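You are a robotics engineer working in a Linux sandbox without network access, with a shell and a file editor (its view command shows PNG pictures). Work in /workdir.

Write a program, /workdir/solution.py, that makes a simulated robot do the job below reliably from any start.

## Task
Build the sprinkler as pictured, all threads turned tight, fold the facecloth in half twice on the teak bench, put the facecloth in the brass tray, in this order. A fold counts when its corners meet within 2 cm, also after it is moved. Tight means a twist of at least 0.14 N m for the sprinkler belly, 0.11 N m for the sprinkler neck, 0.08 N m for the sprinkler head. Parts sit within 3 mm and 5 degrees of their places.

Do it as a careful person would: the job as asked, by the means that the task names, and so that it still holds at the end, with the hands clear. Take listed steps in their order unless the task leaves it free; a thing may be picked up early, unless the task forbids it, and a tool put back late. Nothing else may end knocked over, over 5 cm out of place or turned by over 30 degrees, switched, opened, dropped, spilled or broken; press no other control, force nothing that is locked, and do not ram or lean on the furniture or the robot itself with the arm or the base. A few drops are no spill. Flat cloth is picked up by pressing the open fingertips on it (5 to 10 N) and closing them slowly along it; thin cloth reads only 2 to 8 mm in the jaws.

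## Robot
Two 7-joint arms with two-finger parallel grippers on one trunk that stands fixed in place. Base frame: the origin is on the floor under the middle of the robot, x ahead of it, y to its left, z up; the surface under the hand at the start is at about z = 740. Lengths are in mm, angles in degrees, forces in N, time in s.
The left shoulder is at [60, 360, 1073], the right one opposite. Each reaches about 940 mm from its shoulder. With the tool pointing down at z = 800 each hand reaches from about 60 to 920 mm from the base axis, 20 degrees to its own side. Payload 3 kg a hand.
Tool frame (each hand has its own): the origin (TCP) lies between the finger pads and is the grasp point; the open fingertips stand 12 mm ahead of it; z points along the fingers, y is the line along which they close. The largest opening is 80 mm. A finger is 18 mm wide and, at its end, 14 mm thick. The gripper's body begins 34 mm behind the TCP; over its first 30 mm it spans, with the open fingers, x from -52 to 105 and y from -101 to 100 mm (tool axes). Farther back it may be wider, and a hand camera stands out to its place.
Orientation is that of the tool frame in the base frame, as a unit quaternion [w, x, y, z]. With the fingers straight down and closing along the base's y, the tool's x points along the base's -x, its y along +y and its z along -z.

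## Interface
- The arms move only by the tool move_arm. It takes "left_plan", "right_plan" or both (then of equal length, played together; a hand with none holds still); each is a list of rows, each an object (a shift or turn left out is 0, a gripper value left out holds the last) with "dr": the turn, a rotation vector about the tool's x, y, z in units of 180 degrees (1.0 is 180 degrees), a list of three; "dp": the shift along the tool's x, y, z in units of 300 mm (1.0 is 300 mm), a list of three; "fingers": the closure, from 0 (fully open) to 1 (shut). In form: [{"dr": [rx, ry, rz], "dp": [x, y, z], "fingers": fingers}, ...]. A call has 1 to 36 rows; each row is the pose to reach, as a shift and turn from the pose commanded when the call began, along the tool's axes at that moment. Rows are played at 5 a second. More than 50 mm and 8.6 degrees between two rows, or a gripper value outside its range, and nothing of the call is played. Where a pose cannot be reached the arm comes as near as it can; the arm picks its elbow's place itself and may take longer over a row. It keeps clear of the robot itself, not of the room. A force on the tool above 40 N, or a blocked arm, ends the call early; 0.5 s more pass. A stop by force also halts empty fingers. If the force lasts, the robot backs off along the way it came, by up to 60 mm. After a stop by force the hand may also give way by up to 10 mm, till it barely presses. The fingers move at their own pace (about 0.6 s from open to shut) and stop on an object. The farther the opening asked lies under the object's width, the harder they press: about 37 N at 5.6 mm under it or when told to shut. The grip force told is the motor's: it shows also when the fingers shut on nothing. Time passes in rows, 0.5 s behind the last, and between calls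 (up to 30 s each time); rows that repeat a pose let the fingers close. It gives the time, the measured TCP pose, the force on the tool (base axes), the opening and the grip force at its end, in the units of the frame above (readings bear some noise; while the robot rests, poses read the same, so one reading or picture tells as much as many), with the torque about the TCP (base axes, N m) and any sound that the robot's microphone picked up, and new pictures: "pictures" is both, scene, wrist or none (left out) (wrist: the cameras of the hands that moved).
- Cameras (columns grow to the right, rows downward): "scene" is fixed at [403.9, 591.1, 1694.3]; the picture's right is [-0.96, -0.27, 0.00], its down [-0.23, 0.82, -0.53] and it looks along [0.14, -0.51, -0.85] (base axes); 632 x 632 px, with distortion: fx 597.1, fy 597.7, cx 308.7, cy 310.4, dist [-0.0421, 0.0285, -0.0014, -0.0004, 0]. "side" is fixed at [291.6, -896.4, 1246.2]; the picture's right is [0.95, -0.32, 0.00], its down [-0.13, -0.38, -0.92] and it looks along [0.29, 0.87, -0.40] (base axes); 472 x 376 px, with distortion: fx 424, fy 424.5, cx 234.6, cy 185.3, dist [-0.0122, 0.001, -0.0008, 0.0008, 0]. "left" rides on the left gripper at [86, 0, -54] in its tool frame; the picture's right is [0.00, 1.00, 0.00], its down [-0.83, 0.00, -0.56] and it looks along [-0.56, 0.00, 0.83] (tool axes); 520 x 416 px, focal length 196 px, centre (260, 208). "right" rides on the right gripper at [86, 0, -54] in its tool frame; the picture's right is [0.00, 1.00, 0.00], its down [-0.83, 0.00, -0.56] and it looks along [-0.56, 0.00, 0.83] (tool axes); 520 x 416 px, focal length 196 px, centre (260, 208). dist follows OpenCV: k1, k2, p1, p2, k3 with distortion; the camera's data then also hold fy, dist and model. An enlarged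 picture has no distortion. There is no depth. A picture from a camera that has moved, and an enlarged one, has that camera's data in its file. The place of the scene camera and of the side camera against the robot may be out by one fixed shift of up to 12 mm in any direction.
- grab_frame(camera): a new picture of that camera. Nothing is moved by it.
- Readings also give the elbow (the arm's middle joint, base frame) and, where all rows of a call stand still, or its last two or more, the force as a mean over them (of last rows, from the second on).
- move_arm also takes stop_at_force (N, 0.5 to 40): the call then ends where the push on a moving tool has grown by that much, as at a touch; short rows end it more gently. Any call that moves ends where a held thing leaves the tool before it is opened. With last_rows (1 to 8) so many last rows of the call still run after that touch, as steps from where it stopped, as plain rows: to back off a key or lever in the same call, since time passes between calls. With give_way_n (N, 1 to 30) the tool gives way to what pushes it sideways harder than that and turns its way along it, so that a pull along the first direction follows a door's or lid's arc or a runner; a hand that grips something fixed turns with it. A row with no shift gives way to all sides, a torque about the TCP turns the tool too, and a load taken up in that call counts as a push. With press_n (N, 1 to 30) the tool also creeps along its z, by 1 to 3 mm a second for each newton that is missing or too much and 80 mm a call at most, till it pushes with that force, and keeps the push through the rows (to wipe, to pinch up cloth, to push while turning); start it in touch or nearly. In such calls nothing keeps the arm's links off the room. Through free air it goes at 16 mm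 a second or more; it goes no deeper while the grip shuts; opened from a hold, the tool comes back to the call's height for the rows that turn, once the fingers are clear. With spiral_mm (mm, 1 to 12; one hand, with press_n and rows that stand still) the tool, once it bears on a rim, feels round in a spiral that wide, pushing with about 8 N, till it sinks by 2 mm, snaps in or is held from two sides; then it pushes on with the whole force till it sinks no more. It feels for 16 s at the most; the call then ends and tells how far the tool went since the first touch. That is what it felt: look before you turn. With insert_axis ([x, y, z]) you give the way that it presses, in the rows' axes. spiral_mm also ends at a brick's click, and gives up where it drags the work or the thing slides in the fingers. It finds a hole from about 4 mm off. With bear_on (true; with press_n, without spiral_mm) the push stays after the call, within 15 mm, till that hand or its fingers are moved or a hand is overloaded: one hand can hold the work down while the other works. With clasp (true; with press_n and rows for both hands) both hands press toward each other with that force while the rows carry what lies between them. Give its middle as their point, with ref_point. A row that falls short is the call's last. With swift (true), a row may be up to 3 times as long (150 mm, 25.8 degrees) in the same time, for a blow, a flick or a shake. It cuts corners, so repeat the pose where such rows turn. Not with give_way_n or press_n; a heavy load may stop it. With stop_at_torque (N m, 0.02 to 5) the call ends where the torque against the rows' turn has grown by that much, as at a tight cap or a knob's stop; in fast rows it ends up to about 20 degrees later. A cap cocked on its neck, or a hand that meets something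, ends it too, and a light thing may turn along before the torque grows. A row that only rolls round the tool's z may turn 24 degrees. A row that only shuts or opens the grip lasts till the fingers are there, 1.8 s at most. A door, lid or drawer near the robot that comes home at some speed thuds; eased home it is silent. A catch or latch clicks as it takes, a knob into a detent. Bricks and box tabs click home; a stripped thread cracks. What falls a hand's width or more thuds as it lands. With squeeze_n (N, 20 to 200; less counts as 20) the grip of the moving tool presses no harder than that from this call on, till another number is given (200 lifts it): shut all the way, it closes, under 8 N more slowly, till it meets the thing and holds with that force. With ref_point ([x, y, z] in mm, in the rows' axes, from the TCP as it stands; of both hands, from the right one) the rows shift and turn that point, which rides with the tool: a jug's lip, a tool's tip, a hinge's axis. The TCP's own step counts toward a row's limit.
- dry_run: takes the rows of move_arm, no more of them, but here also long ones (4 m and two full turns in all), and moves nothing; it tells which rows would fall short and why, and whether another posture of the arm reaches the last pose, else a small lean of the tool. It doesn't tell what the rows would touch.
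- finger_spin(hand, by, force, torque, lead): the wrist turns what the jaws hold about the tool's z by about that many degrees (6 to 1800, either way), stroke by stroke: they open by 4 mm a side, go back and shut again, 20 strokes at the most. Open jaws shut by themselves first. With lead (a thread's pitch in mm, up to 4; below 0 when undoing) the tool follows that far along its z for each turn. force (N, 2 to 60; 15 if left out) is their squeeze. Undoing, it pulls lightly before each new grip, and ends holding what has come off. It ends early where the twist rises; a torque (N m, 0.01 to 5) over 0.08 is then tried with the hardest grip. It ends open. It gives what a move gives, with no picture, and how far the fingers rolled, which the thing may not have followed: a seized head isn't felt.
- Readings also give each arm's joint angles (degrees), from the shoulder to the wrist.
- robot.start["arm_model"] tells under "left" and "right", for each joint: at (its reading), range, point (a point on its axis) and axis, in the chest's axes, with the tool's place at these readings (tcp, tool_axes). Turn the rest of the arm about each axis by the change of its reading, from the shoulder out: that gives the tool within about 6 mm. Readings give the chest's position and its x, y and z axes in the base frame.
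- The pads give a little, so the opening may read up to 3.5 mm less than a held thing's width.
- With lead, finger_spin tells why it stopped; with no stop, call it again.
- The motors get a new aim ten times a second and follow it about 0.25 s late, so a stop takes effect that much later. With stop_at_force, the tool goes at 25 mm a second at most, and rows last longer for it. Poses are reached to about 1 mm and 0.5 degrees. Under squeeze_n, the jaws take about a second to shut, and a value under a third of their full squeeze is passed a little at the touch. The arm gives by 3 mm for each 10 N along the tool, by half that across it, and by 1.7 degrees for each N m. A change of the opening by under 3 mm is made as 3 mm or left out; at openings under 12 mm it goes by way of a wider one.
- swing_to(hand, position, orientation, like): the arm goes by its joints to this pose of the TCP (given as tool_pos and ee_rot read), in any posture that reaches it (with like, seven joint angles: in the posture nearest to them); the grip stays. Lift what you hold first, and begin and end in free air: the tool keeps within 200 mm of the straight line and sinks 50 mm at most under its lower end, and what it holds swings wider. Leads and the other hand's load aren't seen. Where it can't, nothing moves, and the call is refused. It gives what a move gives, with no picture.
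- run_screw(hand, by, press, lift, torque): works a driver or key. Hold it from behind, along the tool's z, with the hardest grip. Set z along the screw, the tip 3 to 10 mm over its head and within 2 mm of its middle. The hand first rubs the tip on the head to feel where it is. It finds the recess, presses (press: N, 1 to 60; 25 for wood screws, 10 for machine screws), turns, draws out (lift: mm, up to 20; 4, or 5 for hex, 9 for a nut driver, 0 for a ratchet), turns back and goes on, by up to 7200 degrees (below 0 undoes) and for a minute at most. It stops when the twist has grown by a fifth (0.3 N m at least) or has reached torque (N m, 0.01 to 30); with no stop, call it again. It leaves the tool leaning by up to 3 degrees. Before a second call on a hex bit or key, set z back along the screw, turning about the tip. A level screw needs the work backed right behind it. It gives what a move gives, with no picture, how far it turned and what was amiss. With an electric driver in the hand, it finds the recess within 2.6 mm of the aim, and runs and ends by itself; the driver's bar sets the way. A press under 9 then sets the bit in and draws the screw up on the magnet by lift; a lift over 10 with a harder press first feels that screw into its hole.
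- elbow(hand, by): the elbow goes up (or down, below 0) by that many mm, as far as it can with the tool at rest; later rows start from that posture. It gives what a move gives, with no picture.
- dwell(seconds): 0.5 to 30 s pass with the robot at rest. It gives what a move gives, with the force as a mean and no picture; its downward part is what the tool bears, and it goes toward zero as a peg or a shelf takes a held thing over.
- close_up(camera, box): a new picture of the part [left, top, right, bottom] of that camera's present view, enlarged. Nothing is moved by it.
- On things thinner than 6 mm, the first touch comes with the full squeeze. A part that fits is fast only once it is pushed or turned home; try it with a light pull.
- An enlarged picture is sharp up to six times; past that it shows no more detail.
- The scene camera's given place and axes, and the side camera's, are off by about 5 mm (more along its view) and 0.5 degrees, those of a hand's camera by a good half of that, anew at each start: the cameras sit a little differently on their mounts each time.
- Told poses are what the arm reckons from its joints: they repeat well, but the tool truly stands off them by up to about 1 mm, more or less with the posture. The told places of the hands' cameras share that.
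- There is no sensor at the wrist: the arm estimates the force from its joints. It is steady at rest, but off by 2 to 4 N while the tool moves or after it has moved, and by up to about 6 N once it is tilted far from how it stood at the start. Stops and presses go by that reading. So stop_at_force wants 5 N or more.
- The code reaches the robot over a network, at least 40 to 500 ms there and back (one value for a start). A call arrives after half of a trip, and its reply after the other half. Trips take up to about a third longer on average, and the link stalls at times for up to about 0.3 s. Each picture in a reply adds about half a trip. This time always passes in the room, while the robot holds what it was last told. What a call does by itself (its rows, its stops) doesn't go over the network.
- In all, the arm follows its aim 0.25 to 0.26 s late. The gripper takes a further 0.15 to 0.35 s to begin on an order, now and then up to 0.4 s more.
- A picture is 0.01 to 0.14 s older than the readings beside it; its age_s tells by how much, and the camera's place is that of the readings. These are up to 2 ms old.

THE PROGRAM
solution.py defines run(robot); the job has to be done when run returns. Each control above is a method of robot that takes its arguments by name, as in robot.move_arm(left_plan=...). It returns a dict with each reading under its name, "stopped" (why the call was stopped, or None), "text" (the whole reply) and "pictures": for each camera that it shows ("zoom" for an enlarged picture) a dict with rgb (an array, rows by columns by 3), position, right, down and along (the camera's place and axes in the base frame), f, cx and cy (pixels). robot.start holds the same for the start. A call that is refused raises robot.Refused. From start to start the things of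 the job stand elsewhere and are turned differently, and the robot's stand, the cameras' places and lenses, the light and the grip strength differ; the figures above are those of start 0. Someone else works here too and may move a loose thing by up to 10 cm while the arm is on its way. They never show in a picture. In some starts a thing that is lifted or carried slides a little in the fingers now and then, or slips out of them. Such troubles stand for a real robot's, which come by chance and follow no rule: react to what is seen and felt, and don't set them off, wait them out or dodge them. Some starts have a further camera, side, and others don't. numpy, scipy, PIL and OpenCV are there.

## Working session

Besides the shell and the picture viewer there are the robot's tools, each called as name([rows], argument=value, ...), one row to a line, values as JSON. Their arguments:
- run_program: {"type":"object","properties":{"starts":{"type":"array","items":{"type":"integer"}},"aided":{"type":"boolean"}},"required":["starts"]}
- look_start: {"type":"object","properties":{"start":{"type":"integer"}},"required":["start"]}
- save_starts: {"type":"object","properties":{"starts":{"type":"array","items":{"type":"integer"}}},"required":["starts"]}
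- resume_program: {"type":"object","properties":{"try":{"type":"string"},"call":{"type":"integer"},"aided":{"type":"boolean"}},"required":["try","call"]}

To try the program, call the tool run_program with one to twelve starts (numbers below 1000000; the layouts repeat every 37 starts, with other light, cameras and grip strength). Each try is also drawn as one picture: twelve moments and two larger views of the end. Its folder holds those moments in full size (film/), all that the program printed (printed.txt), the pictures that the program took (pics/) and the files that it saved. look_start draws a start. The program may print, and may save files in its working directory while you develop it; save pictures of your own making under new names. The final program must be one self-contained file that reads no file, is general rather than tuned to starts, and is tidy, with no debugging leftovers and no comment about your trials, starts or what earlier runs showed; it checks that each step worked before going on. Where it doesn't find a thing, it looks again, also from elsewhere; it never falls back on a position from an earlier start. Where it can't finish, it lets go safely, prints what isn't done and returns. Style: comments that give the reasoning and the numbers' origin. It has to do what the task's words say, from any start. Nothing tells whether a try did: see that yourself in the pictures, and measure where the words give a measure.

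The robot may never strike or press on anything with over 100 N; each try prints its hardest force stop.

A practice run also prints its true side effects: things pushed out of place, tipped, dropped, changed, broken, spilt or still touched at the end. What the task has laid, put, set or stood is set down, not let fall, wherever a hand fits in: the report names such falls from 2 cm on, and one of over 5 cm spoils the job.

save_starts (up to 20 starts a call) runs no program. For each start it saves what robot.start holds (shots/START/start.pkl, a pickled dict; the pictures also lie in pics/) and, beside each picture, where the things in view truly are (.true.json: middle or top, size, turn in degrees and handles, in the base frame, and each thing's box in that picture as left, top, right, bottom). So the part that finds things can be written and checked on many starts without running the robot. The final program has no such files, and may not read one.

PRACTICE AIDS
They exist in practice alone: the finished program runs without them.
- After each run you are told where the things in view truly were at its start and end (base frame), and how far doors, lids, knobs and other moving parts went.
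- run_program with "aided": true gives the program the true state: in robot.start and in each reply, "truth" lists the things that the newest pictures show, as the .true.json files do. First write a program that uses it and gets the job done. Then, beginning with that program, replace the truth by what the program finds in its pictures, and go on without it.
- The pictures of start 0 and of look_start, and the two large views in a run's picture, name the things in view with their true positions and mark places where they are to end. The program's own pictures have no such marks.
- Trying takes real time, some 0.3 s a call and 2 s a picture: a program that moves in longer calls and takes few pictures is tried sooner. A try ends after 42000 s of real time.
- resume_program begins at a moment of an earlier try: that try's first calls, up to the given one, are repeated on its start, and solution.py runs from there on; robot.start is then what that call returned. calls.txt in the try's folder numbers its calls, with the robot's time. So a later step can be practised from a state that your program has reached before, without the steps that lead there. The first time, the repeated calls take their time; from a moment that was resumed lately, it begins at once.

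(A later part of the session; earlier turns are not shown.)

```bash
cd /workdir && cat src/00_head.py src/10_arms.py src/20_view.py
```

```text
"""Builds the sprinkler, folds the facecloth twice and lays it in the brass tray.

Lengths are in mm, angles in degrees, forces in N, all in the robot's base frame.
"""
import copy
import itertools
from collections import namedtuple

import cv2
import numpy as np
from scipy import ndimage, optimize, spatial
from scipy.spatial.transform import Rotation

BENCH = 740.0  # height of the bench top, as the task gives it
UP = np.array([0.0, 0.0, 1.0])


class Mishap(Exception):
    """A step did not turn out as planned; the caller looks again and has another go."""


# ---------------------------------------------------------------- geometry
# A pose is [x, y, z, yaw, pitch, roll]. With all angles 0 the fingers point down, close along
# the base's y, and the hand's camera is on the robot's side. Yaw is the hand's heading; it is
# never wrapped, so that it also tells how far the wrist is wound. A positive pitch leans the
# hand's body toward its heading and raises the camera.
FINGERS_DOWN = np.diag([-1.0, 1.0, -1.0])


def pose_at(point, yaw=0.0, pitch=0.0, roll=0.0):
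    return np.array([*point, yaw, pitch, roll], float)


def axes_of(pose):
    """The tool's x, y and z as columns; also for an array of poses."""
    return Rotation.from_euler('ZYX', pose[..., 3:], degrees=True).as_matrix() @ FINGERS_DOWN


def shifted(pose, shift):
    return pose + np.r_[shift, 0.0, 0.0, 0.0]


def backed(pose, distance):
    """The pose drawn back along its own fingers."""
    return shifted(pose, -distance * axes_of(pose)[:, 2])


def at_height(thing, z):
    """A point or a pose, brought to another height."""
    return np.r_[thing[:2], z, thing[3:]]


def norm(v):
    return np.linalg.norm(v, axis=-1)


def unit(v):
    return v / np.maximum(norm(v), 1e-9)[..., None]


def heading(degrees):
    return np.array([np.cos(np.radians(degrees)), np.sin(np.radians(degrees)), 0.0])


def bearing(v):
    return np.degrees(np.arctan2(v[1], v[0]))


def wrap(degrees):
    return (degrees + 180) % 360 - 180


def steps_through(ways, stride=40.0, turn=8.0):
    """Cuts the legs between waypoints into even steps. Each waypoint has one pose a hand."""
    steps = []
    for a, b in zip(ways, ways[1:]):
        d = np.atleast_2d(b - a)
        count = int(np.ceil(max(norm(d[:, :3]).max() / stride,
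                                (norm(d[:, 3:5]) + np.abs(d[:, 5])).max() / turn, 1)))
        steps += [a + (b - a) * k / count for k in range(1, count + 1)]
    return np.array(steps)


# ---------------------------------------------------------------- the arms
HANDS = ('left', 'right')
WIDE_OPEN = 80.0
GIVE = 0.3  # mm that the arm gives along the tool for each newton, as the task gives it


def closure(opening):
    return float(np.clip(1 - opening / WIDE_OPEN, 0, 1))


class Arms:
    """Moves the hands by poses in the base frame and keeps the newest readings."""

    def __init__(self, robot):
        self.robot = robot
        self.reply = robot.start
        self.yaw_near = dict.fromkeys(HANDS, 0.0)
        self.chain = {hand: Chain(robot.start, hand) for hand in HANDS}

    def pose(self, hand):
        w, x, y, z = self.reply[hand + '_ee_rot']
        turn = Rotation.from_quat([x, y, z, w]) * Rotation.from_matrix(FINGERS_DOWN)
        yaw, pitch, roll = turn.as_euler('ZYX', degrees=True)
        yaw = self.yaw_near[hand] + wrap(yaw - self.yaw_near[hand])
        return pose_at(self.reply[hand + '_tool_pos'], yaw, pitch, roll)

    def joints(self, hand):
        return np.array(self.reply[hand + '_joint angles'], float)

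    def width(self, hand):
        return self.reply[hand + '_grip_width']

    def push(self, hand):
        """How hard the tool presses along its fingers."""
        return -axes_of(self.pose(hand))[:, 2] @ self.reply[hand + '_contact_force']

    def rows(self, hand, poses, opening=None):
        """Poses as rows of move_arm, which count from the present pose along the tool's axes."""
        now = self.pose(hand)
        axes = axes_of(now)
        shifts = (poses[:, :3] - now[:3]) @ axes / 300
        turns = Rotation.from_matrix(axes.T @ axes_of(poses)).as_rotvec() / np.pi
        for before, turn in zip(turns, turns[1:]):
            if norm(turn - before) > 1:  # past half a turn a rotation vector flips over
                turn -= 2 * unit(turn)
        grip = {} if opening is None else {'fingers': closure(opening)}
        return [{'dp': p.tolist(), 'dr': r.tolist(), **grip} for p, r in zip(shifts, turns)]

    def play(self, plans, **options):
        """One call of move_arm. Returns whether it ran to its end."""
        self.reply = self.robot.move_arm(**{hand + '_plan': rows for hand, rows in plans.items()},
                                         **options)
        return not self.reply['stopped']

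    def glide(self, ways, opening=None, stride=40.0, turn=8.0, **options):
        """Takes one hand or both through their waypoints. Returns whether they got there."""
        hands = list(ways)
        points = np.array([[self.pose(hand), *ways[hand]] for hand in hands]).swapaxes(0, 1)
        steps = steps_through(points, stride, turn)
        for first in range(0, len(steps), 36):
            part = steps[first:first + 36]
            plans = {hand: self.rows(hand, part[:, k], opening) for k, hand in enumerate(hands)}
            self.yaw_near.update({hand: part[len(part) // 2, k, 3] for k, hand in enumerate(hands)})
            if not self.play(plans, **options):
                return False
            # A row out of reach ends the call without a stop being told.
            miss = np.array([self.pose(hand) for hand in hands]) - part[-1]
            if norm(miss[:, :3]).max() > 12 or np.abs(miss[:, 4]).max() > 4:
                return False
        return True

    def move_all(self, ways, **options):
        if not self.glide(ways, **options):
            raise Mishap(self.reply['stopped'] or 'a pose was out of reach')

    def move(self, hand, *ways, **options):
        self.move_all({hand: ways}, **options)

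    def settle(self, hand, pose):
        """Moves, then makes up for what the arm fell short by."""
        self.move(hand, pose)
        if norm((self.pose(hand) - pose)[:3]) > 0.3:
            self.move(hand, pose)

    def feel(self, hand, *ways, stride=5.0):
        """Moves slowly and stops at a touch. Returns whether something was touched."""
        # The force reads up to 4 N off in motion, so 6 N is the lightest sure touch.
        return not self.glide({hand: ways}, stride=stride, stop_at_force=6)

    def grip(self, hands, opening, **options):
        self.play({hand: [{'fingers': closure(opening)}] * 3 for hand in hands}, **options)

    def advance(self, hand, distance):
        """Shifts the tool along its fingers, or back for a distance below 0."""
        count = int(abs(distance) // 30) + 1
        return self.play({hand: [{'dp': [0, 0, distance * k / count / 300]}
                                 for k in range(1, count + 1)]})

    def roll(self, hand, angle, pace=22.0, **options):
        """Turns a hand that points down about its fingers; above 0 is clockwise from above."""
        count = int(np.ceil(abs(angle) / pace))
        self.yaw_near[hand] = self.pose(hand)[3] - angle / 2
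        return self.play({hand: [{'dr': [0, 0, angle * k / count / 180]}
                                 for k in range(1, count + 1)]}, **options)

    def ease(self, hand):
        """Takes back the push that a pressing call leaves on."""
        self.advance(hand, -GIVE * max(self.push(hand) - 1, 0))

    def raise_elbow(self, hand):
        """Move by move the elbow drifts to one side; this brings it back over the arm."""
        points = self.chain[hand].forward(self.joints(hand))[0]
        if abs((points[3] - points[0]) @ unit(np.cross(points[4] - points[0], UP))) > 60:
            self.reply = self.robot.elbow(hand=hand, by=100)

    def unwind(self, hand):
        """Takes the posture that the arm had at the start; the hand stays where it is."""
        self.raise_elbow(hand)
        self.reply = self.robot.swing_to(
            hand=hand, position=self.reply[hand + '_tool_pos'],
            orientation=self.reply[hand + '_ee_rot'], like=self.chain[hand].told.tolist())

    def reaches(self, hand, *ways):
        """Whether the arm could follow these waypoints from its present posture."""
        steps = steps_through([self.pose(hand), *ways], stride=400, turn=45)
        reply = self.robot.dry_run(**{hand + '_plan': self.rows(hand, steps[:36])})
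        return 'short' not in reply['text']


# ---------------------------------------------------------------- pictures
# The hands' cameras as the task gives them: place and axes in the tool frame, size and lens.
CAMERA_PLACE = np.array([86.0, 0.0, -54.0])
CAMERA_AXES = np.array([[0, 1, 0], [-0.8267, 0, -0.5626], [-0.5626, 0, 0.8267]]).T
CAMERA_SIZE = np.array([520.0, 416.0])
CAMERA_F = 196.0


def hand_blocks(opening):
    """The hand as boxes in the tool frame, each by its lowest and its highest corner.

    Finger tips and body are the task's figures; the rest was measured from pictures.
    """
    blocks = [((-33, -101, -100), (33, 101, -34)),  # body
              ((-52, -45, -100), (98, 45, -45)), ((0, -45, -100), (105, 45, -57)),  # the camera
              ((-86, -24, -158), (0, 24, -105))]  # the handle on the wrist
    for side in (-1, 1):
        for wide, thick, back, front in ((9, 14, -12, 12), (11, 27, -34, -10)):
            y = sorted((side * opening / 2, side * (opening / 2 + thick)))
            blocks.append(((-wide, y[0], back), (wide, y[1], front)))
    return np.array(blocks, float)


def sample(image, pixels):
    """The image at fractional pixels, given in an array of any shape."""
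    flat = pixels.reshape(-1, 2).astype(np.float32)
    rows = -(-len(flat) // 4096)  # cv2.remap takes no side over 32767
    grid = np.resize(flat, (rows, min(len(flat), 4096), 2))
    values = cv2.remap(image, grid, None, cv2.INTER_LINEAR, borderMode=cv2.BORDER_REPLICATE)
    depth = image.shape[2:]
    return values.reshape(-1, *depth)[:len(flat)].reshape(pixels.shape[:-1] + depth)


class View:
    """A picture of a hand's camera with its geometry. Pixel centres lie on whole numbers."""

    def __init__(self, picture, mount, opening):
        self.rgb = picture['rgb']
        self.told_place = np.array(picture['position'], float)
        self.told_axes = np.array([picture['right'], picture['down'], picture['along']], float).T
        self.f = picture['f']
        self.centre = np.array([picture['cx'], picture['cy']]) - 0.5
        self.remount(mount)
        smooth = cv2.GaussianBlur(self.rgb.astype(np.float32), (0, 0), 0.9)
        # Brightness counts less than hue for edges: polished metal is full of highlights.
        self.lab = cv2.cvtColor(smooth / 255, cv2.COLOR_RGB2Lab) * np.float32([0.7, 1, 1])
        # Ratios of the channels do not change with the light's strength; 8 tames dark grain.
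        red, green, blue = np.log(smooth + 8).transpose(2, 0, 1)
        self.hue = np.dstack([red - green, blue - green])
        self.light = green
        self.free = self.past_the_hand(opening)

    def past_the_hand(self, opening):
        """1 where the picture shows the room and 0 where the hand's own fingers or body are."""
        free = np.ones(self.rgb.shape[:2], np.uint8)
        blocks = hand_blocks(opening) + np.array([-2.5, 2.5])[:, None]
        for block in np.delete(blocks, [1, 2, 3], axis=0):
            local = (np.array(list(itertools.product(*block.T))) - CAMERA_PLACE) @ CAMERA_AXES
            pixels = self.centre + self.f * local[:, :2] / np.maximum(local[:, 2:], 5.0)
            cv2.fillConvexPoly(free, cv2.convexHull(pixels.astype(np.int32)), 0)
        free[[0, -1]] = free[:, [0, -1]] = 0
        return free

    def remount(self, mount):
        """Corrects the told pose by a shift (mm) and a turn (radians) in the camera's axes."""
        self.place = self.told_place + self.told_axes @ mount[:3]
        self.axes = self.told_axes @ Rotation.from_rotvec(mount[3:]).as_matrix()

    def project(self, points):
        local = (points - self.place) @ self.axes
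        return self.centre + self.f * local[..., :2] / np.maximum(local[..., 2:], 1.0)

    def rays(self, pixels):
        flat = (pixels - self.centre) / self.f
        return unit(flat @ self.axes[:, :2].T + self.axes[:, 2])

    def on_level(self, pixels, z):
        rays = self.rays(pixels)
        return self.place + rays * (z - self.place[2]) / np.minimum(rays[..., 2:], -1e-3)

    def shows(self, pixels):
        return sample(self.free, pixels) > 0

    def scale(self, point):
        """Pixels to the mm at that point."""
        return self.f / ((point - self.place) @ self.axes[:, 2])


class Eyes:
    """Takes pictures with the hands' cameras."""

    def __init__(self, arms):
        self.arms = arms
        self.mount = {hand: np.zeros(6) for hand in HANDS}

    def whole(self, hand):
        picture = self.arms.robot.grab_frame(camera=hand)['pictures'][hand]
        return View(picture, self.mount[hand], self.arms.width(hand))

    def closer(self, hand, points, tiles=1):
        """An enlarged picture that holds these points, put together from tiles by tiles."""
        pose = self.arms.pose(hand)
        local = ((points - pose[:3]) @ axes_of(pose) - CAMERA_PLACE) @ CAMERA_AXES
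        pixels = CAMERA_SIZE / 2 + CAMERA_F * local[:, :2] / np.maximum(local[:, 2:], 1.0)
        # Past six times a picture shows no more. Sizes of 10 by 8 keep the tiles on whole pixels.
        share = np.clip((np.ptp(pixels, axis=0) / CAMERA_SIZE).max(), 1 / 6, 1)
        tile = np.array([10, 8]) * min(np.ceil(share * 52 / tiles), 52 // tiles)
        corner = (pixels.min(0) + pixels.max(0) - tile * tiles) / 2
        corner = np.clip(corner, 0, CAMERA_SIZE - tile * tiles).round()
        pictures = [[self.arms.robot.close_up(
            camera=hand, box=[*map(float, corner + tile * (i, j)), *map(float, corner + tile * (i + 1, j + 1))]
        )['pictures']['zoom'] for i in range(tiles)] for j in range(tiles)]
        rgb = np.vstack([np.hstack([picture['rgb'] for picture in row]) for row in pictures])
        return View({**pictures[0][0], 'rgb': rgb}, self.mount[hand], self.arms.width(hand))
```

```bash
cd /workdir && cat src/70_cloth.py dev.py ec.py e9.py tools/hang.py tools/env.py
```

```text
# ---------------------------------------------------------------- the facecloth in pictures
CLOTH_LONG, CLOTH_SHORT = 400.0, 280.0
CLOTH_LEVEL = BENCH + 3  # the middle of one layer, which is 5 thick
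HEM_HUE = np.array([-0.22, 0.33])

Corner = namedtuple('Corner', 'tip way clear')  # `way` is the bearing that the tip points along


def cloth_measure(view):
    """Above 0 on the cloth, pink or white; below 0 on teak, brass, the floor and the green table."""
    red, blue = tint(view).transpose(2, 0, 1)
    return np.clip(np.minimum(blue - 0.22 - 0.55 * np.maximum(red + 0.1, 0), red + 0.36) / 0.08, -1, 1)


def find_corner(views, around, reach, ways, white=0.0):
    """The clearest right angle in the outline of cloth that lies flat on the bench.

    `white` is the weight given to a white hem in the corner: a fold can look like a corner too.
    """
    chart = Chart(around - reach - 45, around + reach + 45, 1.5)
    drawn = chart.draw(views, cloth_measure, CLOTH_LEVEL)
    hem = chart.draw(views, lambda view: likeness(tint(view), HEM_HUE), CLOTH_LEVEL)
    near = Chart([-45] * 2, [46] * 2, 1.5).points(0.0)
    allowed = norm(chart.points(0.0)[..., :2] - around[:2]) < reach
    best = Corner(around, 0.0, -1.0)
    for way in ways:
        outside = (near @ np.transpose([heading(way - 45), heading(way + 45)])).max(-1)
        weight = np.abs(outside) * np.exp(-0.5 * ((outside / 3.5) ** 2 + (norm(near) / 22) ** 2))
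        inner, outer = (np.float32(part / part.sum()) for part in (weight * (outside < 0), weight * (outside > 0)))
        clear = cv2.filter2D(drawn, -1, (inner - outer) / 2)
        score = allowed * (clear + white * cv2.filter2D(hem, -1, inner)) / (1 + white / 2)
        i, j = np.unravel_index(score.argmax(), score.shape)
        if score[i, j] > best.clear:
            best = Corner(np.array([chart.x[i], chart.y[j], BENCH]), way, score[i, j])
    return best


# ---- dev hooks
import builtins, pickle, time
SPY=None
def fmt(a):
    if isinstance(a,Part):
        t=SPY.truth.get(a.shape.name) if SPY else None
        e=' err%s/%d'%(fmt(a.at(SH0[a.shape.name].height/2)-t['centre']),t['tilt']) if t else ''
        return '%s%s t%.0f az%.0f%s'%(a.shape.name,fmt(a.centre.round()),a.tilt,bearing(a.axis),e)
    if isinstance(a,(np.ndarray,list,tuple)): return '['+' '.join(fmt(x) for x in a)+']'
    if isinstance(a,(float,np.floating)): return ('%.2f'%a if abs(a)<1 else '%.1f'%a).rstrip('0').rstrip('.')
    return str(a)
SH0={s.name:s for s in (FOOT,BELLY,THIMBLE,NECK,COLLAR,HEAD)}
def log(*a):
    with open('log.txt','a') as f: builtins.print('%4.0f'%(SPY.t if SPY else 0),'#%d'%(SPY.n if SPY else 0),*map(fmt,a),file=f)
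def print(*a):
    log('PRINT',*a); builtins.print(*a)
def extra(r):
    std=('time_s','left_','right_','chest','left joints','right joints','stops so far','head pan','hardest press')
    return [l[:200] for l in r['text'].split('\n') if not l.startswith(std)]
class Spy:
    def __init__(s,robot):
        global SPY; SPY=s
        s.robot=robot; s.start=robot.start; s.Refused=robot.Refused; s.truth={}; s.shots=[]; s.moves=[]; s.tag=''; s.t=0; s.n=0; s.w=80; s.note(robot.start)
    def note(s,r):
        s.t=r.get('time_s') or s.t; s.w={h:r.get(h+'_grip_width') for h in HANDS} if r.get('left_grip_width') is not None else s.w
        for t in r.get('truth') or []: s.truth[t['name'].split()[-1] if t['name']!='towel tray' else 'towel']=t
    def __getattr__(s,name):
        f=getattr(s.robot,name)
        def call(**kw):
            r=f(**kw); s.note(r); s.n+=1
            if name in('grab_frame','close_up'):
                for p in r['pictures'].values():
                    s.shots.append((s.n,{k:v for k,v in p.items() if k!='rgb'},dict(s.truth),s.w.get(kw['camera'],80)))
            elif name!='dry_run':
                s.moves.append((s.n,name,kw,{k:v for k,v in r.items() if k not in('pictures','truth')}))
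                e=[x for x in extra(r) if 'changed by as much' not in x and x.strip()]
                if e: log('   !',e)
            return r
        return call
    def dump(s): pickle.dump(s.shots,open('shots.pkl','wb')); pickle.dump(({k:v for k,v in s.start.items() if k!='pictures'},s.moves),open('moves.pkl','wb'))
def guarded(f):
    def run(robot):
        R=Spy(robot)
        try: f(R)
        except Exception:
            import traceback; log(traceback.format_exc())
        finally: R.dump()
    return run
def true_room(A,T):
    L=Layout.__new__(Layout); b=T['board']; t=T['tray']; l=T['leaflet']; B=T['bench']['top']
    L.board=Oblong(b['centre'],b['yaw']+90,BOARD_SIZE); L.tray=Oblong(t['centre'],t['yaw']+90,TRAY_SIZE)
    L.leaflet=Oblong(np.array(l['centre'])-83*heading(l['yaw']+90),l['yaw']+90,(30,420)); L.front=B[0]-399; L.wall=B[1]+650
    room=Room(L,A.chain); room.parts['foot']=stack_at(np.array(T['foot']['centre']),5)
    return room
def true_corners(tag='',camera='scene'):
    SPY.truth.pop('facecloth',None)
    for c in (camera,'right','left'):
        SPY.grab_frame(camera=c)
        if 'facecloth' in SPY.truth: break
    t=SPY.truth['facecloth']; C=np.array(t['own_corners'],float)
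    if tag: log(tag,C.round(),'open',t['lies_open'],'top',t['top_z'])
    return C
HEAPS=np.array([[704,-246,515,-354],[684,-247,483,-332],[725,-187,582,-333],[737,-280,624,-464],[649,-425,464,-555],[651,-269,481,-411],[630,-316,434,-398],[771,-332,567,-401],[662,-291,469,-396],[814,-305,614,-367],[679,-233,563,-405],[587,-252,380,-331],[612,-318,495,-483],[701,-219,527,-353],[646,-187,477,-335],[635,-211,490,-341],[603,-316,468,-459],[609,-222,429,-343],[666,-256,469,-328],[687,-291,504,-419],[729,-224,544,-341],[755,-194,563,-284],[718,-334,538,-450],[616,-169,452,-315],[733,-302,622,-501],[670,-261,484,-370],[592,-218,425,-359],[631,-246,483,-403],[731,-375,546,-491],[688,-211,517,-330],[621,-198,430,-288],[665,-201,556,-398],[627,-328,454,-451],[684,-203,540,-345],[735,-326,571,-472],[774,-217,584,-333],[764,-239,589,-365]])
def layout_index(C): return int(norm(HEAPS-np.r_[C[1][:2],C[3][:2]]).argmin())
PARK={h:pose_at(SHOULDER[h]+[530,0,20]) for h in HANDS}
def pinch(A,hand,pose,opening=36,press=7,rows=8):
    A.move(hand,at_height(pose,800),opening=opening)
    A.feel(hand,at_height(pose,BENCH+8))
    z=A.pose(hand)[2]
    A.play({hand:[{'fingers':closure(opening)}]*3},press_n=press)
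    z2=A.pose(hand)[2]
    A.play({hand:[{'fingers':f} for f in np.linspace(closure(opening),1,rows).tolist()+[1]*4]},press_n=press)
    log('pinched',hand,z-BENCH,z2-BENCH,A.pose(hand)[2]-BENCH,'w',A.width(hand))
def box(p,r): return Oblong(at_height(p[:3],BENCH),0,(2*r,2*r)).corners()
def spread(tag,C,e): 
    s=np.cross(e,UP); log(tag,[[round((c-C[2])@e),round((c-C[2])@s),round(c[2]-BENCH)] for c in C],'max',spatial.distance.pdist(C[:,:2]).max())
PARK={h:pose_at(SHOULDER[h]+[530,0,20]) for h in HANDS}
def pinch(A,hand,pose,opening=36,press=7):
    A.move(hand,at_height(pose,800),opening=opening)
    A.feel(hand,at_height(pose,BENCH+8))
    z=A.pose(hand)[2]
    A.play({hand:[{'fingers':closure(opening)}]*3},press_n=press)
    z2=A.pose(hand)[2]
    A.play({hand:[{'fingers':f} for f in np.linspace(closure(opening),1,8).tolist()+[1]*4]},press_n=press)
    log('pinched',hand,z-BENCH,z2-BENCH,A.pose(hand)[2]-BENCH,'w',A.width(hand))
def box(p,r): return Oblong(at_height(p[:3],BENCH),0,(2*r,2*r)).corners()
def calib(A,E,hand,foot):
    views=[]; spot=at_height(foot.centre+([-60,-230,0] if hand=='right' else [-60,150,0]),1040); b=bearing(foot.centre-spot)
    for d in (-25,25):
        A.move(hand,pose_at(spot,b+d)); views.append(E.closer(hand,foot.envelope(18)))
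    m=np.zeros(6); align(views,foot,(0,0,0,0),(12,8,6,4,3,2,1.5,1,0.7,0.7),m); E.mount[hand]=m
    log('mount',hand,m[:3],np.degrees(m[3:]),edge_support(views,foot)); A.move(hand,PARK[hand])
@guarded
def run(R):
    A=Arms(R); E=Eyes(A); room=true_room(A,R.truth); L=room.layout; x0=L.front; yR=L.wall-1297
    pts=room.obstacles()
    def gaps(tag): log('  gaps',tag,*[(round(room.ball_gap(*A.chain[h].balls(A.joints(h)),pts)),round(room.gap(A.pose(h),A.width(h),pts))) for h in HANDS],A.joints('left').round(),A.joints('right').round())
    C=true_corners('start'); k=layout_index(C); V=VARIANTS[STARTS.index(k)]; log('layout',k,V)
    foot=stack_at(np.array(R.truth['foot']['centre']),0)
    A.move_all({h:[PARK[h]] for h in HANDS})
    for h in HANDS: calib(A,E,h,foot)
    A.move('right',pose_at((x0+200,yR+170,1060),0,10)); v=E.whole('right')
    c=find_corner([v],np.array([x0+330,yR+150,BENCH]),260,range(-180,180,6),white=0.5)
    A.move('right',pose_at(c.tip+UP*170,c.way-90))
    c=find_corner([E.closer('right',box(c.tip,60))],c.tip,20,c.way+np.arange(-15,16,3)); log('corner',c.tip-C[1],c.way,c.clear)
    b=c.way; pinch(A,'right',pose_at(c.tip-19*heading(b),b-90))
    P=np.array([x0+200,yR+160,1330]); cen=c.tip-110*heading(b)
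    A.move('right',pose_at(at_height(cen,1000),b-90),pose_at(P,-60),stride=25)
    u=heading(-90)
    A.move('left',pose_at(P-u*330-UP*250,-60),pose_at(P-u*290-UP*290,-90,-55)); gaps('look')
    frame=P+np.array([[x,0,z] for x in (-150,150) for z in (-140,-540)])
    for yaw in range(-60,151,30):
        A.move('right',pose_at(P,yaw),turn=6); R.dwell(seconds=1.0); E.closer('left',frame); C=np.array(R.truth['facecloth']['own_corners'],float)
        if yaw in(-60,150): log('hang',yaw,((C-P)@Rotation.from_euler('z',yaw,degrees=True).as_matrix()).round())
    yaw=150+wrap(90-bearing(C[2]-P)); yaw-=360*(yaw>225); yaw=np.clip(yaw,-95,190)
    A.move('right',pose_at(P,yaw),turn=6); R.dwell(seconds=1.5); C=true_corners('turned %d'%yaw,'left')
    g=pose_at(C[2]+u*8+UP*14,-90,-80)
    A.move('left',backed(g,100),opening=48); E.whole('left'); gaps('before')
    A.move('left',g,stride=20); A.grip(['left'],0); A.grip(['left'],0); log('left w',A.width('left'))
    eh=-20; e=heading(eh); s=heading(eh-90)
    a=np.array([x0+80,0,BENCH]); a[1]=min(q[1]-(q[0]-a[0])*np.tan(np.radians(eh)) for q in L.tray.corners())-45
    log('A',a,'yR',yR)
    def lay(a,bb,pts,**kw):
        e=unit(bb-a); eh=bearing(e); s=heading(eh-90)
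        A.move_all({'left':[pose_at(a+s*q[0]+UP*q[1],eh,0,-q[2] if len(q)>2 else 0) for q in pts],'right':[pose_at(bb+s*q[0]+UP*q[1],eh+180) for q in pts]},**kw)
    a1,b1=a+e*25,a+e*370
    A.move_all({'left':[pose_at(g[:3]+UP*80-u*100,-70,-45),pose_at(a1-s*40+UP*320,eh)],'right':[pose_at(P-UP*130+[60,0,0],(yaw+160)/2),pose_at(b1-s*40+UP*320,eh+180)]},stride=25,turn=6)
    R.dwell(seconds=1); true_corners('stretched','left'); E.whole('right'); gaps('stretched')
    lay(a1,b1,[(-30,300),(30,250),(110,130,12),(105,45,12)],stride=15); gaps('laid')
    A.grip(HANDS,36); lay(a1,b1,[(95,60,12),(60,170)],stride=20)
    def tails(a,bb,C):
        out=[]
        for h,p,w,t in (('left',a,135,C[3]),('right',bb,45,C[0])):
            c=find_corner([E.closer(h,box(p,100))],p,60,eh+w+np.arange(-30,31,3)); out.append(c.tip)
            log('  tail',h,[(c.tip-p)@e,(c.tip-p)@s],'err',[(c.tip-t)@e,(c.tip-t)@s,t[2]-BENCH],c.way-eh-w,c.clear)
            if norm((c.tip-t)[:2])>10: out[-1]=at_height(t,BENCH)
        return out
    C=true_corners('pass1','left'); ta,tb=tails(a,a+e*400,C); e1=unit(tb-ta); y1=bearing(e1); s1=heading(y1-90); span=norm(tb-ta)-28; log('span',span+28)
    lay(ta+e1*14,tb-e1*14,[(17,100)],opening=36)
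    pinch(A,'left',pose_at(ta+e1*14+s1*17,y1)); pinch(A,'right',pose_at(tb-e1*14+s1*17,y1+180))
    lay(ta+e1*15,tb-e1*15,[(40,60),(60,200)],stride=20)
    a1=a+e*14; b1=a1+e*(span-2); lay(a1,b1,[(-40,310)],stride=20)
    R.dwell(seconds=1); true_corners('hung','left'); E.whole('right')
    lay(a1,b1,[(-30,285),(30,235),(105,130,12)],stride=15); gaps('far')
    C=true_corners('tail','left')
    ta,tb=tails(a,a+e*400,C[[1,0,3,2]]); e1=unit(tb-ta); y1=bearing(e1); s1=heading(y1-90); m=(ta+tb)/2
    a1,b1=m-e1*(span/2-1),m+e1*(span/2-1); so,h=V['rel']
    lay(a1,b1,[(so+25,65),(so,h+12),(so,h)],stride=10); gaps('down')
    C=true_corners('placed','left'); E.whole('right'); log('push',A.push('left'),A.push('right'))
    A.play({hd:[{'fingers':f} for f in np.linspace(1,closure(36),5).tolist()+[closure(36)]*2] for hd in HANDS})
    lay(a1,b1,[(so,60),(so,170)],stride=15)
    C=true_corners('fold1','left'); E.whole('right'); log('ERR1',[(C[3]-C[2])@e1,(C[3]-C[2])@s1,(C[0]-C[1])@e1,(C[0]-C[1])@s1])
    A.move('left',pose_at(at_height(a1,1090),y1),PARK['left'])
    mid=m+s1*70
    A.move('right',pose_at(mid+UP*250,y1+90),opening=80); E.whole('right')
    far=at_height((C[0]+C[1])/2,BENCH); near=at_height((C[2]+C[3])/2,BENCH); so,inset,op=V['f2']; far=far+s1*so; near=near+s1*so; Y=y1+90
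    A.move('right',pose_at(far+UP*150,Y)); pinch(A,'right',pose_at(far-e1*inset,Y),op)
    A.move('right',*[pose_at(q,Y) for q in (far-e1*45+UP*60,(far+near)/2+UP*165)],stride=12); true_corners('mid','right')
    A.move('right',*[pose_at(q,Y) for q in (near+e1*65+UP*75,near+e1*(inset+10)+UP*36)],stride=12); true_corners('placed','right')
    A.grip(['right'],op+14); A.move('right',pose_at(near+e1*(inset+5)+UP*70,Y),pose_at(near+e1*inset+UP*120,Y),stride=12)
    A.move('right',pose_at(near+e1*100+UP*230,Y),opening=80); C=true_corners('fold2','right')
    log('ERR2',[[(c-C[2])@e1,(c-C[2])@s1] for c in C],spatial.distance.pdist(C[:,:2]).max())
    so,inset,op=V['tr']; near=at_height(C.mean(0)+s1*so,BENCH)
    A.move('right',pose_at(near+UP*150,Y)); pinch(A,'right',pose_at(near+e1*inset,Y),op); hz=A.pose('right')[2]-BENCH
    A.move('right',pose_at(near+e1*50+UP*60,Y),pose_at(near+e1*150+UP*260,Y),stride=12); true_corners('lifted','right')
    ty=L.tray.yaw; t=heading(ty); tc=at_height(L.tray.centre,TRAY_FLOOR)+heading(ty+90)*(72-so)
    A.move('right',*[pose_at(q,ty+90) for q in (tc+t*125+UP*260,tc+t*125+UP*225,tc+t*85+UP*175,tc-t*(70-inset)+UP*65,tc-t*(98-inset)+UP*(hz+6))],stride=12); gaps('tray')
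    A.play({'right':[{'fingers':f} for f in np.linspace(0.85,closure(op),5).tolist()+[closure(op)]*2]})
    A.move('right',pose_at(tc-t*(98-inset)+UP*130,ty+90),stride=12)
    A.move('right',pose_at(tc+UP*230,ty+90),opening=80); C=true_corners('tray','right')
    log('ERR3',L.tray.local(C).round(),spatial.distance.pdist(C[:,:2]).max())
STARTS=[28,5,10,11,23,35,2,3,24,34,12,16]
VARIANTS=[dict(rel=[(26,26),(17,20)][i%2],f2=[(30,17,36),(50,17,36),(70,17,36),(45,30,32)][(i//2)%4 if i<8 else i%4],tr=[(40,18,40),(40,32,36),(68,32,36)][i%3]) for i in range(12)]
exec(open('/workdir/tools/env.py').read())
import re
def hang_views(run):
    P=pics(run); d=glob.glob(f'/workdir/runs/{run}')[0]; st,moves=pickle.load(open(d+'/moves.pkl','rb'))
    l=[x for x in open(d+'/log.txt') if 'mount left' in x][-1]; a,b=re.findall(r'\[([^\]]*)\]',l)[:2]; f=lambda s:[float(x) if x not in('-','') else 0 for x in s.split(' ')]
    m=np.r_[f(a),np.radians(f(b))]; out=[]
    for n,(p,T,w) in P.items():
        prev=[x for x in moves if x[0]<n]
        if p['f']>200 and prev and prev[-1][1]=='dwell' and abs(p['along'][2])<0.3:
            r=prev[-1][3]; q=r['right_ee_rot']; yaw=(Rotation.from_quat([*q[1:],q[0]])*Rotation.from_matrix(FINGERS_DOWN)).as_euler('ZYX',degrees=True)[0]
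            out.append((View(p,m,w),pose_at(r['right_tool_pos'],yaw),np.array(T['facecloth']['own_corners'],float)))
    return out
import glob
for _f in sorted(glob.glob('/workdir/src/*.py')): exec(compile(open(_f).read(),_f,'exec'))
import pickle, json, sys, time
sys.path.insert(0,'/workdir/tools')
from montage import montage
SH={s.name:s for s in (FOOT,BELLY,THIMBLE,NECK,COLLAR,HEAD)}
def shots(run,mount=None):
    out=[]
    for rec in pickle.load(open(f'/workdir/runs/{run}/shots.pkl','rb')):
        tag,p,png,T=rec[:4]
        p=dict(p,rgb=cv2.imdecode(png,1)); out.append((tag,p,T,rec[4] if len(rec)>4 else 80))
    return out
def filepic(n):
    p=json.load(open(n+'.json')); p['rgb']=cv2.imread(n+'.png')[:,:,::-1].copy(); return p
def overlay(view,parts,S=1,crop=None,col=(255,0,255)):
    im=cv2.resize(view.rgb[:,:,::-1],None,fx=S,fy=S,interpolation=cv2.INTER_CUBIC)
    fr=cv2.resize(view.free,None,fx=S,fy=S,interpolation=cv2.INTER_NEAREST); im[fr==0]=im[fr==0]*0.6+np.array([80,0,0])
    for p in parts:
        for q in (view.project(p.edges(view.place)[0])+0.5)*S-0.5:
            if np.abs(q).max()<1e4: cv2.circle(im,tuple((q*4).round().astype(int).tolist()),4 if S>1 else 2,col,-1,cv2.LINE_AA,2)
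    if crop:
        c=((view.project(parts[0].centre)+0.5)*S); r=parts[0].shape.reach*1.25*view.scale(parts[0].centre)*S
        M=np.array([[1,0,r-c[0]],[0,1,r-c[1]]])*crop/(2*r); im=cv2.warpAffine(im,M,(crop,crop),flags=cv2.INTER_AREA)
    return im
import os
exec(open('/workdir/dev.py').read().split("def log(")[0])
def log(*a): print(*map(fmt,a))
class _S: truth={}
SPY=_S()
def pics(run):
    d=glob.glob(f'/workdir/runs/{run}*')[0] if not run.startswith('/') else run; out={}
    fs=sorted([f for f in glob.glob(d+'/pics/*.png') if not os.path.basename(f).startswith('000_')],key=lambda f:int(os.path.basename(f).split('_')[0]))
    for f,(n,p,T,w) in zip(fs,pickle.load(open(d+'/shots.pkl','rb'))): out[n]=(dict(p,rgb=cv2.imread(f)[:,:,::-1].copy()),T,w)
    return out
def mosaic(P,ns,m):
    ps=[P[n][0] for n in ns]; rgb=np.vstack([np.hstack([ps[0]['rgb'],ps[1]['rgb']]),np.hstack([ps[2]['rgb'],ps[3]['rgb']])])
    return View({**ps[0],'rgb':rgb},m,80)
def mount_of(run):
    import re
    l=[x for x in open(glob.glob(f'/workdir/runs/{run}*')[0]+'/log.txt') if 'mount' in x][-1]
    a,b=re.findall(r'\[([^\]]*)\]',l)[:2]; f=lambda s:[float(x) if x not in('-','') else 0 for x in s.split(' ')]
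    return np.r_[f(a),np.radians(f(b))]

def survey_views(run,k=0):
    P=pics(run); N=list(P); m=mount_of(run); i=[j for j,n in enumerate(N) if P[n][0]['f']<200][k]
    SPY.truth=P[N[i+12]][1]
    return [View(P[N[i]][0],m,80)]+[mosaic(P,N[i+1+4*j:i+5+4*j],m) for j in range(3)]
```

```bash
cd /workdir && cat src/40_bench.py src/50_room.py src/08_chain.py
```

```text
# ---------------------------------------------------------------- the bench and what stands on it
# Hues as log(red / green) and log(blue / green). The teak's own is measured in each picture,
# and the others count from it, which takes out the colour of the light.
TEAK_HUE = np.array([0.29, -0.44])
BOARD_HUE = np.array([-0.40, 0.45])
PAPER_HUE = np.array([-0.26, 0.35])
BOARD_TOP, TRAY_FLOOR, TRAY_RIM = BENCH + 10, BENCH + 4, BENCH + 18
BOARD_SIZE, TRAY_SIZE = (300, 220), (280, 210)
BENCH_LENGTH = 1295.0
LEAFLET_WIDTH = 420.0
LEAFLET_SECTION = np.array([(0, 0), (134, 265), (193, 0)], float)  # depth and height of the easel


def likeness(hue, wanted, spread=0.11):
    return np.exp(-0.5 * (norm(hue - wanted) / spread) ** 2)


def commonest(hues, guess):
    """The peak of these hues that lies nearest to a guess."""
    for reach in (0.2, 0.12, 0.08):
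        near = hues[norm(hues - guess) < reach]
        guess = np.median(near, axis=0) if len(near) > 50 else guess
    return guess


def tint(view):
    """The picture's hues, counted from the teak's."""
    return view.hue - commonest(view.hue[::4, ::4].reshape(-1, 2), TEAK_HUE)


class Oblong:
    """A level rectangle."""

    def __init__(self, centre, yaw, size):
        self.centre, self.yaw, self.half = np.array(centre, float), yaw, np.array(size) / 2
        self.axes = np.array([heading(yaw), heading(yaw + 90)])

    def local(self, points):
        return (points - self.centre) @ self.axes.T

    def outside(self, points):
        """How far points lie outside, seen from above; below 0 they are inside."""
        return (np.abs(self.local(points)) - self.half).max(-1)

    def corners(self, margin=0.0):
        signs = np.array([(-1, -1), (1, -1), (1, 1), (-1, 1)])
        return self.centre + signs * (self.half + margin) @ self.axes

    def rim(self, z):
        corners = self.corners()
        points = np.linspace(corners, np.roll(corners, 1, axis=0), 50).reshape(-1, 3)
        return points * [1, 1, 0] + z * UP


class Chart:
    """A level grid; rows run along x and columns along y."""

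    def __init__(self, low, high, step):
        self.step = step
        self.x, self.y = (np.arange(low[k], high[k], step) for k in (0, 1))

    def points(self, z):
        return np.stack(np.broadcast_arrays(self.x[:, None], self.y, z), -1)

    def draw(self, views, measure, z):
        """A measure of the pictures, as the mean over those that show each cell; else 0."""
        total, count = 0.0, 0.0
        for view in views:
            pixels = view.project(self.points(z))
            shown = view.shows(pixels)
            total = total + shown * sample(np.float32(measure(view)), pixels)
            count = count + shown
        return np.float32(total / np.maximum(count, 1))

    def find_oblong(self, views, measure, size, z, yaws):
        """Where the measure is high inside such a rectangle and low round it; and how clearly."""
        drawn = self.draw(views, measure, z)
        reach = self.step * int(np.hypot(*size) / 2 / self.step + 8)
        around = Chart([-reach] * 2, [reach + 1] * 2, self.step).points(0.0)
        best = (None, -1.0)
        for yaw in yaws:
            outside = Oblong((0, 0, 0), yaw, size).outside(around)
            kernel = np.float32(-outside * np.exp(-0.5 * (outside / 6) ** 2))
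            score = cv2.filter2D(drawn, -1, kernel / np.abs(kernel).sum(),
                                 borderType=cv2.BORDER_CONSTANT)
            i, j = np.unravel_index(score.argmax(), score.shape)
            if score[i, j] > best[1]:
                best = (Oblong((self.x[i], self.y[j], z), yaw, size), score[i, j])
        return best


def find_outline(name, views, measure, size, z, beyond=150.0, least=0.3):
    """Finds a rectangular thing anywhere before the robot: first roughly, then to 1.5 mm."""
    rough, _ = Chart((beyond, -500), (1000, 700), 5.0).find_oblong(
        views, measure, size, z, np.arange(-36, 37, 3))
    reach = max(size) / 2 + 70
    fine, clear = Chart(rough.centre - reach, rough.centre + reach, 1.5).find_oblong(
        views, measure, size, z, rough.yaw + np.arange(-3, 3.1, 0.75))
    if clear < least:
        raise Mishap(f'the {name} was not seen')
    return fine


def teak_measure(view):
    return likeness(tint(view), 0)


def find_tray(views):
    def measure(view):
        # The brass shows yellow or, where it mirrors a lamp, white; but never bluish and dim.
        hue = tint(view)
        return 1 - 2 * np.maximum(likeness(hue, 0), likeness(hue, BOARD_HUE))
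    return find_outline('tray', views, measure, TRAY_SIZE, TRAY_RIM - 4)


class Layout:
    """Where the bench ends, and where the board, the tray and the leaflet are."""

    def __init__(self, views):
        def showing(hue):
            return lambda view: likeness(tint(view), hue) - teak_measure(view)

        self.board = find_outline('board', views, showing(BOARD_HUE),
                                  np.array(BOARD_SIZE) - 6, BOARD_TOP)  # less its bare edge
        self.board.half += 3
        self.tray = find_tray(views)
        # The leaflet leans back, so only the strip along its foot lies where the chart puts it.
        self.leaflet = find_outline('leaflet', views, showing(PAPER_HUE), (30, LEAFLET_WIDTH),
                                    BENCH + 5, beyond=self.board.centre[0] + 160, least=0.15)
        # The bench stands square to the robot, with a wall at its left end.
        chart = Chart((150, self.board.centre[1] - 400), (800, self.board.centre[1] + 700), 2.0)
        teak = chart.draw(views, lambda view: 2 * teak_measure(view) - 1, BENCH)
        rise = ndimage.gaussian_filter1d(teak.mean(1), 2, order=1)
        self.front = chart.x[(rise * (chart.x < self.board.centre[0] - 120)).argmax()]
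        fall = ndimage.gaussian_filter1d(teak[chart.x > self.front].mean(0), 3, order=1)
        self.wall = chart.y[(fall * (chart.y > self.board.centre[1] + 200)).argmin()]

    def floor(self, points):
        """The height of the surface under these points."""
        return np.select([self.tray.outside(points) < 0, self.board.outside(points) < 0],
                         [TRAY_RIM, BOARD_TOP], BENCH)

    def solids(self):
        """Points along the edges of the board and the tray, and all over the leaflet."""
        depth, height = np.vstack([np.linspace(a, b, 16) for a, b in
                                   zip(LEAFLET_SECTION, LEAFLET_SECTION[1:])]).T[..., None]
        front = at_height(self.leaflet.centre, BENCH) - self.leaflet.half[0] * self.leaflet.axes[0]
        section = front + depth * self.leaflet.axes[0] + height * UP
        along = np.linspace(-1, 1, 24)[:, None, None] * (LEAFLET_WIDTH / 2 + 8) * self.leaflet.axes[1]
        return np.vstack([self.board.rim(BOARD_TOP), self.tray.rim(TRAY_RIM),
                          (section + along).reshape(-1, 3)])


# ---------------------------------------------------------------- keeping clear
SHOULDER = {'left': np.array([60.0, 360.0, 1073.0]), 'right': np.array([60.0, -360.0, 1073.0])}
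WRIST_BACK = 207.0  # from the TCP to the wrist's joint, by the arm's model
WOUND_UP, UNWOUND = 95.0, -150.0  # yaws, counted from the arm's heading, short of joint 7's ends


def arm_heading(hand, point):
    return bearing(point[:3] - SHOULDER[hand])


def in_reach(hand, pose):
    """A quick rule, drawn from dry runs, for the poses that an arm takes without changing posture."""
    wrist = backed(pose, WRIST_BACK)[:3]
    return (290 < norm(wrist - SHOULDER[hand]) < 725
            and UNWOUND - 8 < pose[3] - arm_heading(hand, wrist) < WOUND_UP + 8)


def block_gap(pose, opening, points):
    """The least distance from the hand to these points."""
    blocks = hand_blocks(opening)
    local = ((points - pose[:3]) @ axes_of(pose))[:, None]
    local = local[norm(local[:, 0] - [0, 0, -50]) < 165]
    return norm(np.maximum(np.maximum(blocks[:, 0] - local, local - blocks[:, 1]), 0)).min(initial=40)


def block_corners(pose, opening):
    blocks = hand_blocks(opening)
    corners = blocks[:, list(itertools.product((0, 1), repeat=3)), [0, 1, 2]].reshape(-1, 3)
    return pose[:3] + corners @ axes_of(pose).T


Stance = namedtuple('Stance', 'hand pose joints')
Route = namedtuple('Route', 'ways end')


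def stance(arms, hand):
    return Stance(hand, arms.pose(hand), arms.joints(hand))


class Room:
    """The things on the bench, for the hands and the arms to keep clear of."""

    def __init__(self, layout, chains):
        self.layout, self.chains = layout, chains
        self.solids = layout.solids()
        self.parts = {}  # by name; the foot stands for all that is built on it

    def others(self, name):
        return [part for key, part in self.parts.items() if key != name]

    def obstacles(self, but=None):
        return np.vstack([self.solids] + [part.surface() for part in self.others(but)])

    def ball_gap(self, centres, radii, points):
        """The least distance from these balls to the points, the wall and the ground."""
        gaps = [spatial.distance.cdist(centres, points).min(1), self.layout.wall - centres[:, 1],
                centres[:, 2] - self.layout.floor(centres)]
        return (np.min(gaps, axis=0) - radii).min()

    def gap(self, pose, opening, points, load=None):
        """The hand's least distance to the points and the wall; below 0 if it is too low."""
        corners = block_corners(pose, opening)
        if (corners[:, 2] < self.layout.floor(corners) + 1).any():
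            return -1.0
        gaps = [block_gap(pose, opening, points), self.layout.wall - 10 - corners[:, 1].max()]
        if load:
            gaps.append(self.ball_gap(load.centre[None], load.shape.reach, points))
        return min(gaps)

    def lets_in(self, hand, pose, opening, points, margin):
        """Whether the hand can come to this pose both from above and along its fingers."""
        way = [pose, *(backed(pose, d) for d in (20, 45, 70)),
               *(shifted(start, UP * d) for start in (pose, backed(pose, 60)) for d in (30, 70, 120))]
        return all(in_reach(hand, stage) for stage in way[:4]) and all(
            self.gap(stage, opening, points) >= margin for stage in way)

    def trace(self, start, ways, points):
        """The stance after these waypoints, if the joints get there and the links stay clear."""
        chain = self.chains[start.hand]
        postures = chain.track(start.joints, steps_through([start.pose, *ways], turn=12))
        # An arm that is nearer than 15 mm to something already may at least move away.
        margin = min(15, self.ball_gap(*chain.balls(start.joints), points) - 3)
        if postures and all(self.ball_gap(*chain.balls(q), points) > margin for q in postures[::-1]):
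            return Stance(start.hand, ways[-1], postures[-1])
        return None

    def route(self, start, goal, opening, load=None):
        """The lowest way up, across and down to a pose that is clear, or None."""
        points = self.obstacles(load and load.shape.name)

        def crossings():
            for z in start.pose[2] + np.arange(0, 330, 30):
                first, last = at_height(start.pose, z), at_height(goal, max(z, goal[2]))
                upright = [np.r_[pose[:4], 0, 0] for pose in (first, last)]
                for ways in ([first, last], [first, *upright, last]):
                    if all(self.gap(pose, opening, points, load and load.carried(start.pose, pose)) > 18
                           for pose in steps_through(ways, stride=25, turn=12)):
                        yield ways

        for ways in itertools.islice(crossings(), 5):
            end = self.trace(start, [*ways, goal], points)
            if end:
                return Route(ways, end)
        return None


def straighten(arms, room, hand):
    """Move by move the shoulder's joints wind up against each other; this undoes it in time."""
    if np.abs(arms.joints(hand)[[0, 2]]).max() > 50:
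        # Here the upper arm stands upright, so those joints turn back without moving the hand.
        travel(arms, room, hand, pose_at(SHOULDER[hand] + [530, 0, 20]))
        arms.unwind(hand)
        log('  unwound', arms.joints(hand), arms.pose(hand))


LOOSE_TOP = BOARD_TOP + NECK.height + 30  # under this the TCP may meet a thing that was moved


def travel(arms, room, hand, goal, opening=None, load=None):
    """Takes the hand up, across and down to a pose."""
    route = room.route(stance(arms, hand), goal, max(arms.width(hand), opening or 0), load)
    if not route:
        raise Mishap('there was no clear way')
    first, *ways = route.ways
    if first[2] > arms.pose(hand)[2] + 1:
        arms.move(hand, first)
    arms.move(hand, *ways, at_height(goal, np.clip(LOOSE_TOP, goal[2], ways[-1][2])), opening=opening)
    if arms.pose(hand)[2] > goal[2] + 2 and arms.feel(hand, goal):
        raise Mishap('something was in the way')


# ---------------------------------------------------------------- the arms' joints and links
# Balls that fill the links, measured from pictures: the joint that they count from (0 is the
# shoulder's), two (joint's axis, distance) steps from it, and the radius. The forearm bows out
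# to one side of the wrist.
LINK_BALLS = [
    (2, (2, 50), (3, 0), 62), (3, (3, 55), (4, 0), 58), (3, (3, -55), (4, 0), 58),  # elbow
    (4, (4, 310), (5, 0), 60), (4, (4, 230), (5, 0), 60), (4, (4, 160), (5, -50), 50),  # forearm
    (4, (4, 85), (5, -85), 42), (4, (4, 0), (5, -82), 54), (4, (4, 0), (5, -30), 54),
    (4, (4, 0), (5, 8), 52), (6, (6, 140), (5, 0), 52), (6, (6, 90), (5, 0), 50),  # wrist
    (6, (6, 35), (5, 0), 52)]


class Chain:
    """One arm's kinematics, from the model that the robot tells. Angles are in degrees."""

    def __init__(self, start, hand):
        model = start['arm_model'][hand]
        chest, turn = np.array(start['chest position']), np.array(start['chest axes'])
        self.mirror = 1 if hand == 'left' else -1  # the right arm is the left one's mirror image
        self.told = np.array(model['at'], float)
        self.low, self.high = np.array(model['range'], float).T
        self.points = chest + np.array([*model['point'], model['tcp']]) @ turn
        self.axes = unit(np.array(model['axis']) @ turn)
        self.tool = (np.array(model['tool_axes']) @ turn).T

    def forward(self, joints):
        """A point on each joint's axis and, last, the TCP; the joints' axes; the tool's axes."""
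        turns = Rotation.from_rotvec(self.axes * (joints - self.told)[:, None], degrees=True).as_matrix()
        points, axes, turn = self.points.copy(), self.axes.copy(), np.eye(3)
        for k in range(7):
            axes[k] = turn @ self.axes[k]
            turn = turn @ turns[k]
            points[k + 1] = points[k] + turn @ (self.points[k + 1] - self.points[k])
        return points, axes, turn @ self.tool

    def track(self, joints, poses):
        """The joints at each of these near poses, or None if one is out of reach.

        The robot, too, turns its joints as little as it can, which sets where the elbow goes.
        """
        postures = []
        low, high = np.minimum(self.low + 3, joints - 1), np.maximum(self.high - 3, joints + 1)
        for pose, wanted in zip(poses, axes_of(poses)):
            for _ in range(6):
                points, axes, tool = self.forward(joints)
                miss = np.r_[(pose[:3] - points[7]) / 300, np.cross(tool.T, wanted.T).sum(0) / 2]
                if norm(miss) < 0.005:
                    break
                slopes = np.c_[np.cross(axes, points[7] - points[:7]) / 300, axes]
                step = slopes @ np.linalg.solve(slopes.T @ slopes + 1e-4 * np.eye(6), miss)
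                joints = joints + np.degrees(step)
            if norm(miss) > 0.005 or (joints < low).any() or (joints > high).any():
                return None
            postures.append(joints)
        return postures

    def balls(self, joints):
        """The links as balls: their centres and radii."""
        points, axes, _ = self.forward(joints)
        centres = [points[joint] + self.mirror * (axes[first] * far + axes[second] * aside)
                   for joint, (first, far), (second, aside), _ in LINK_BALLS]
        return np.array(centres), np.array([ball[3] for ball in LINK_BALLS])
```

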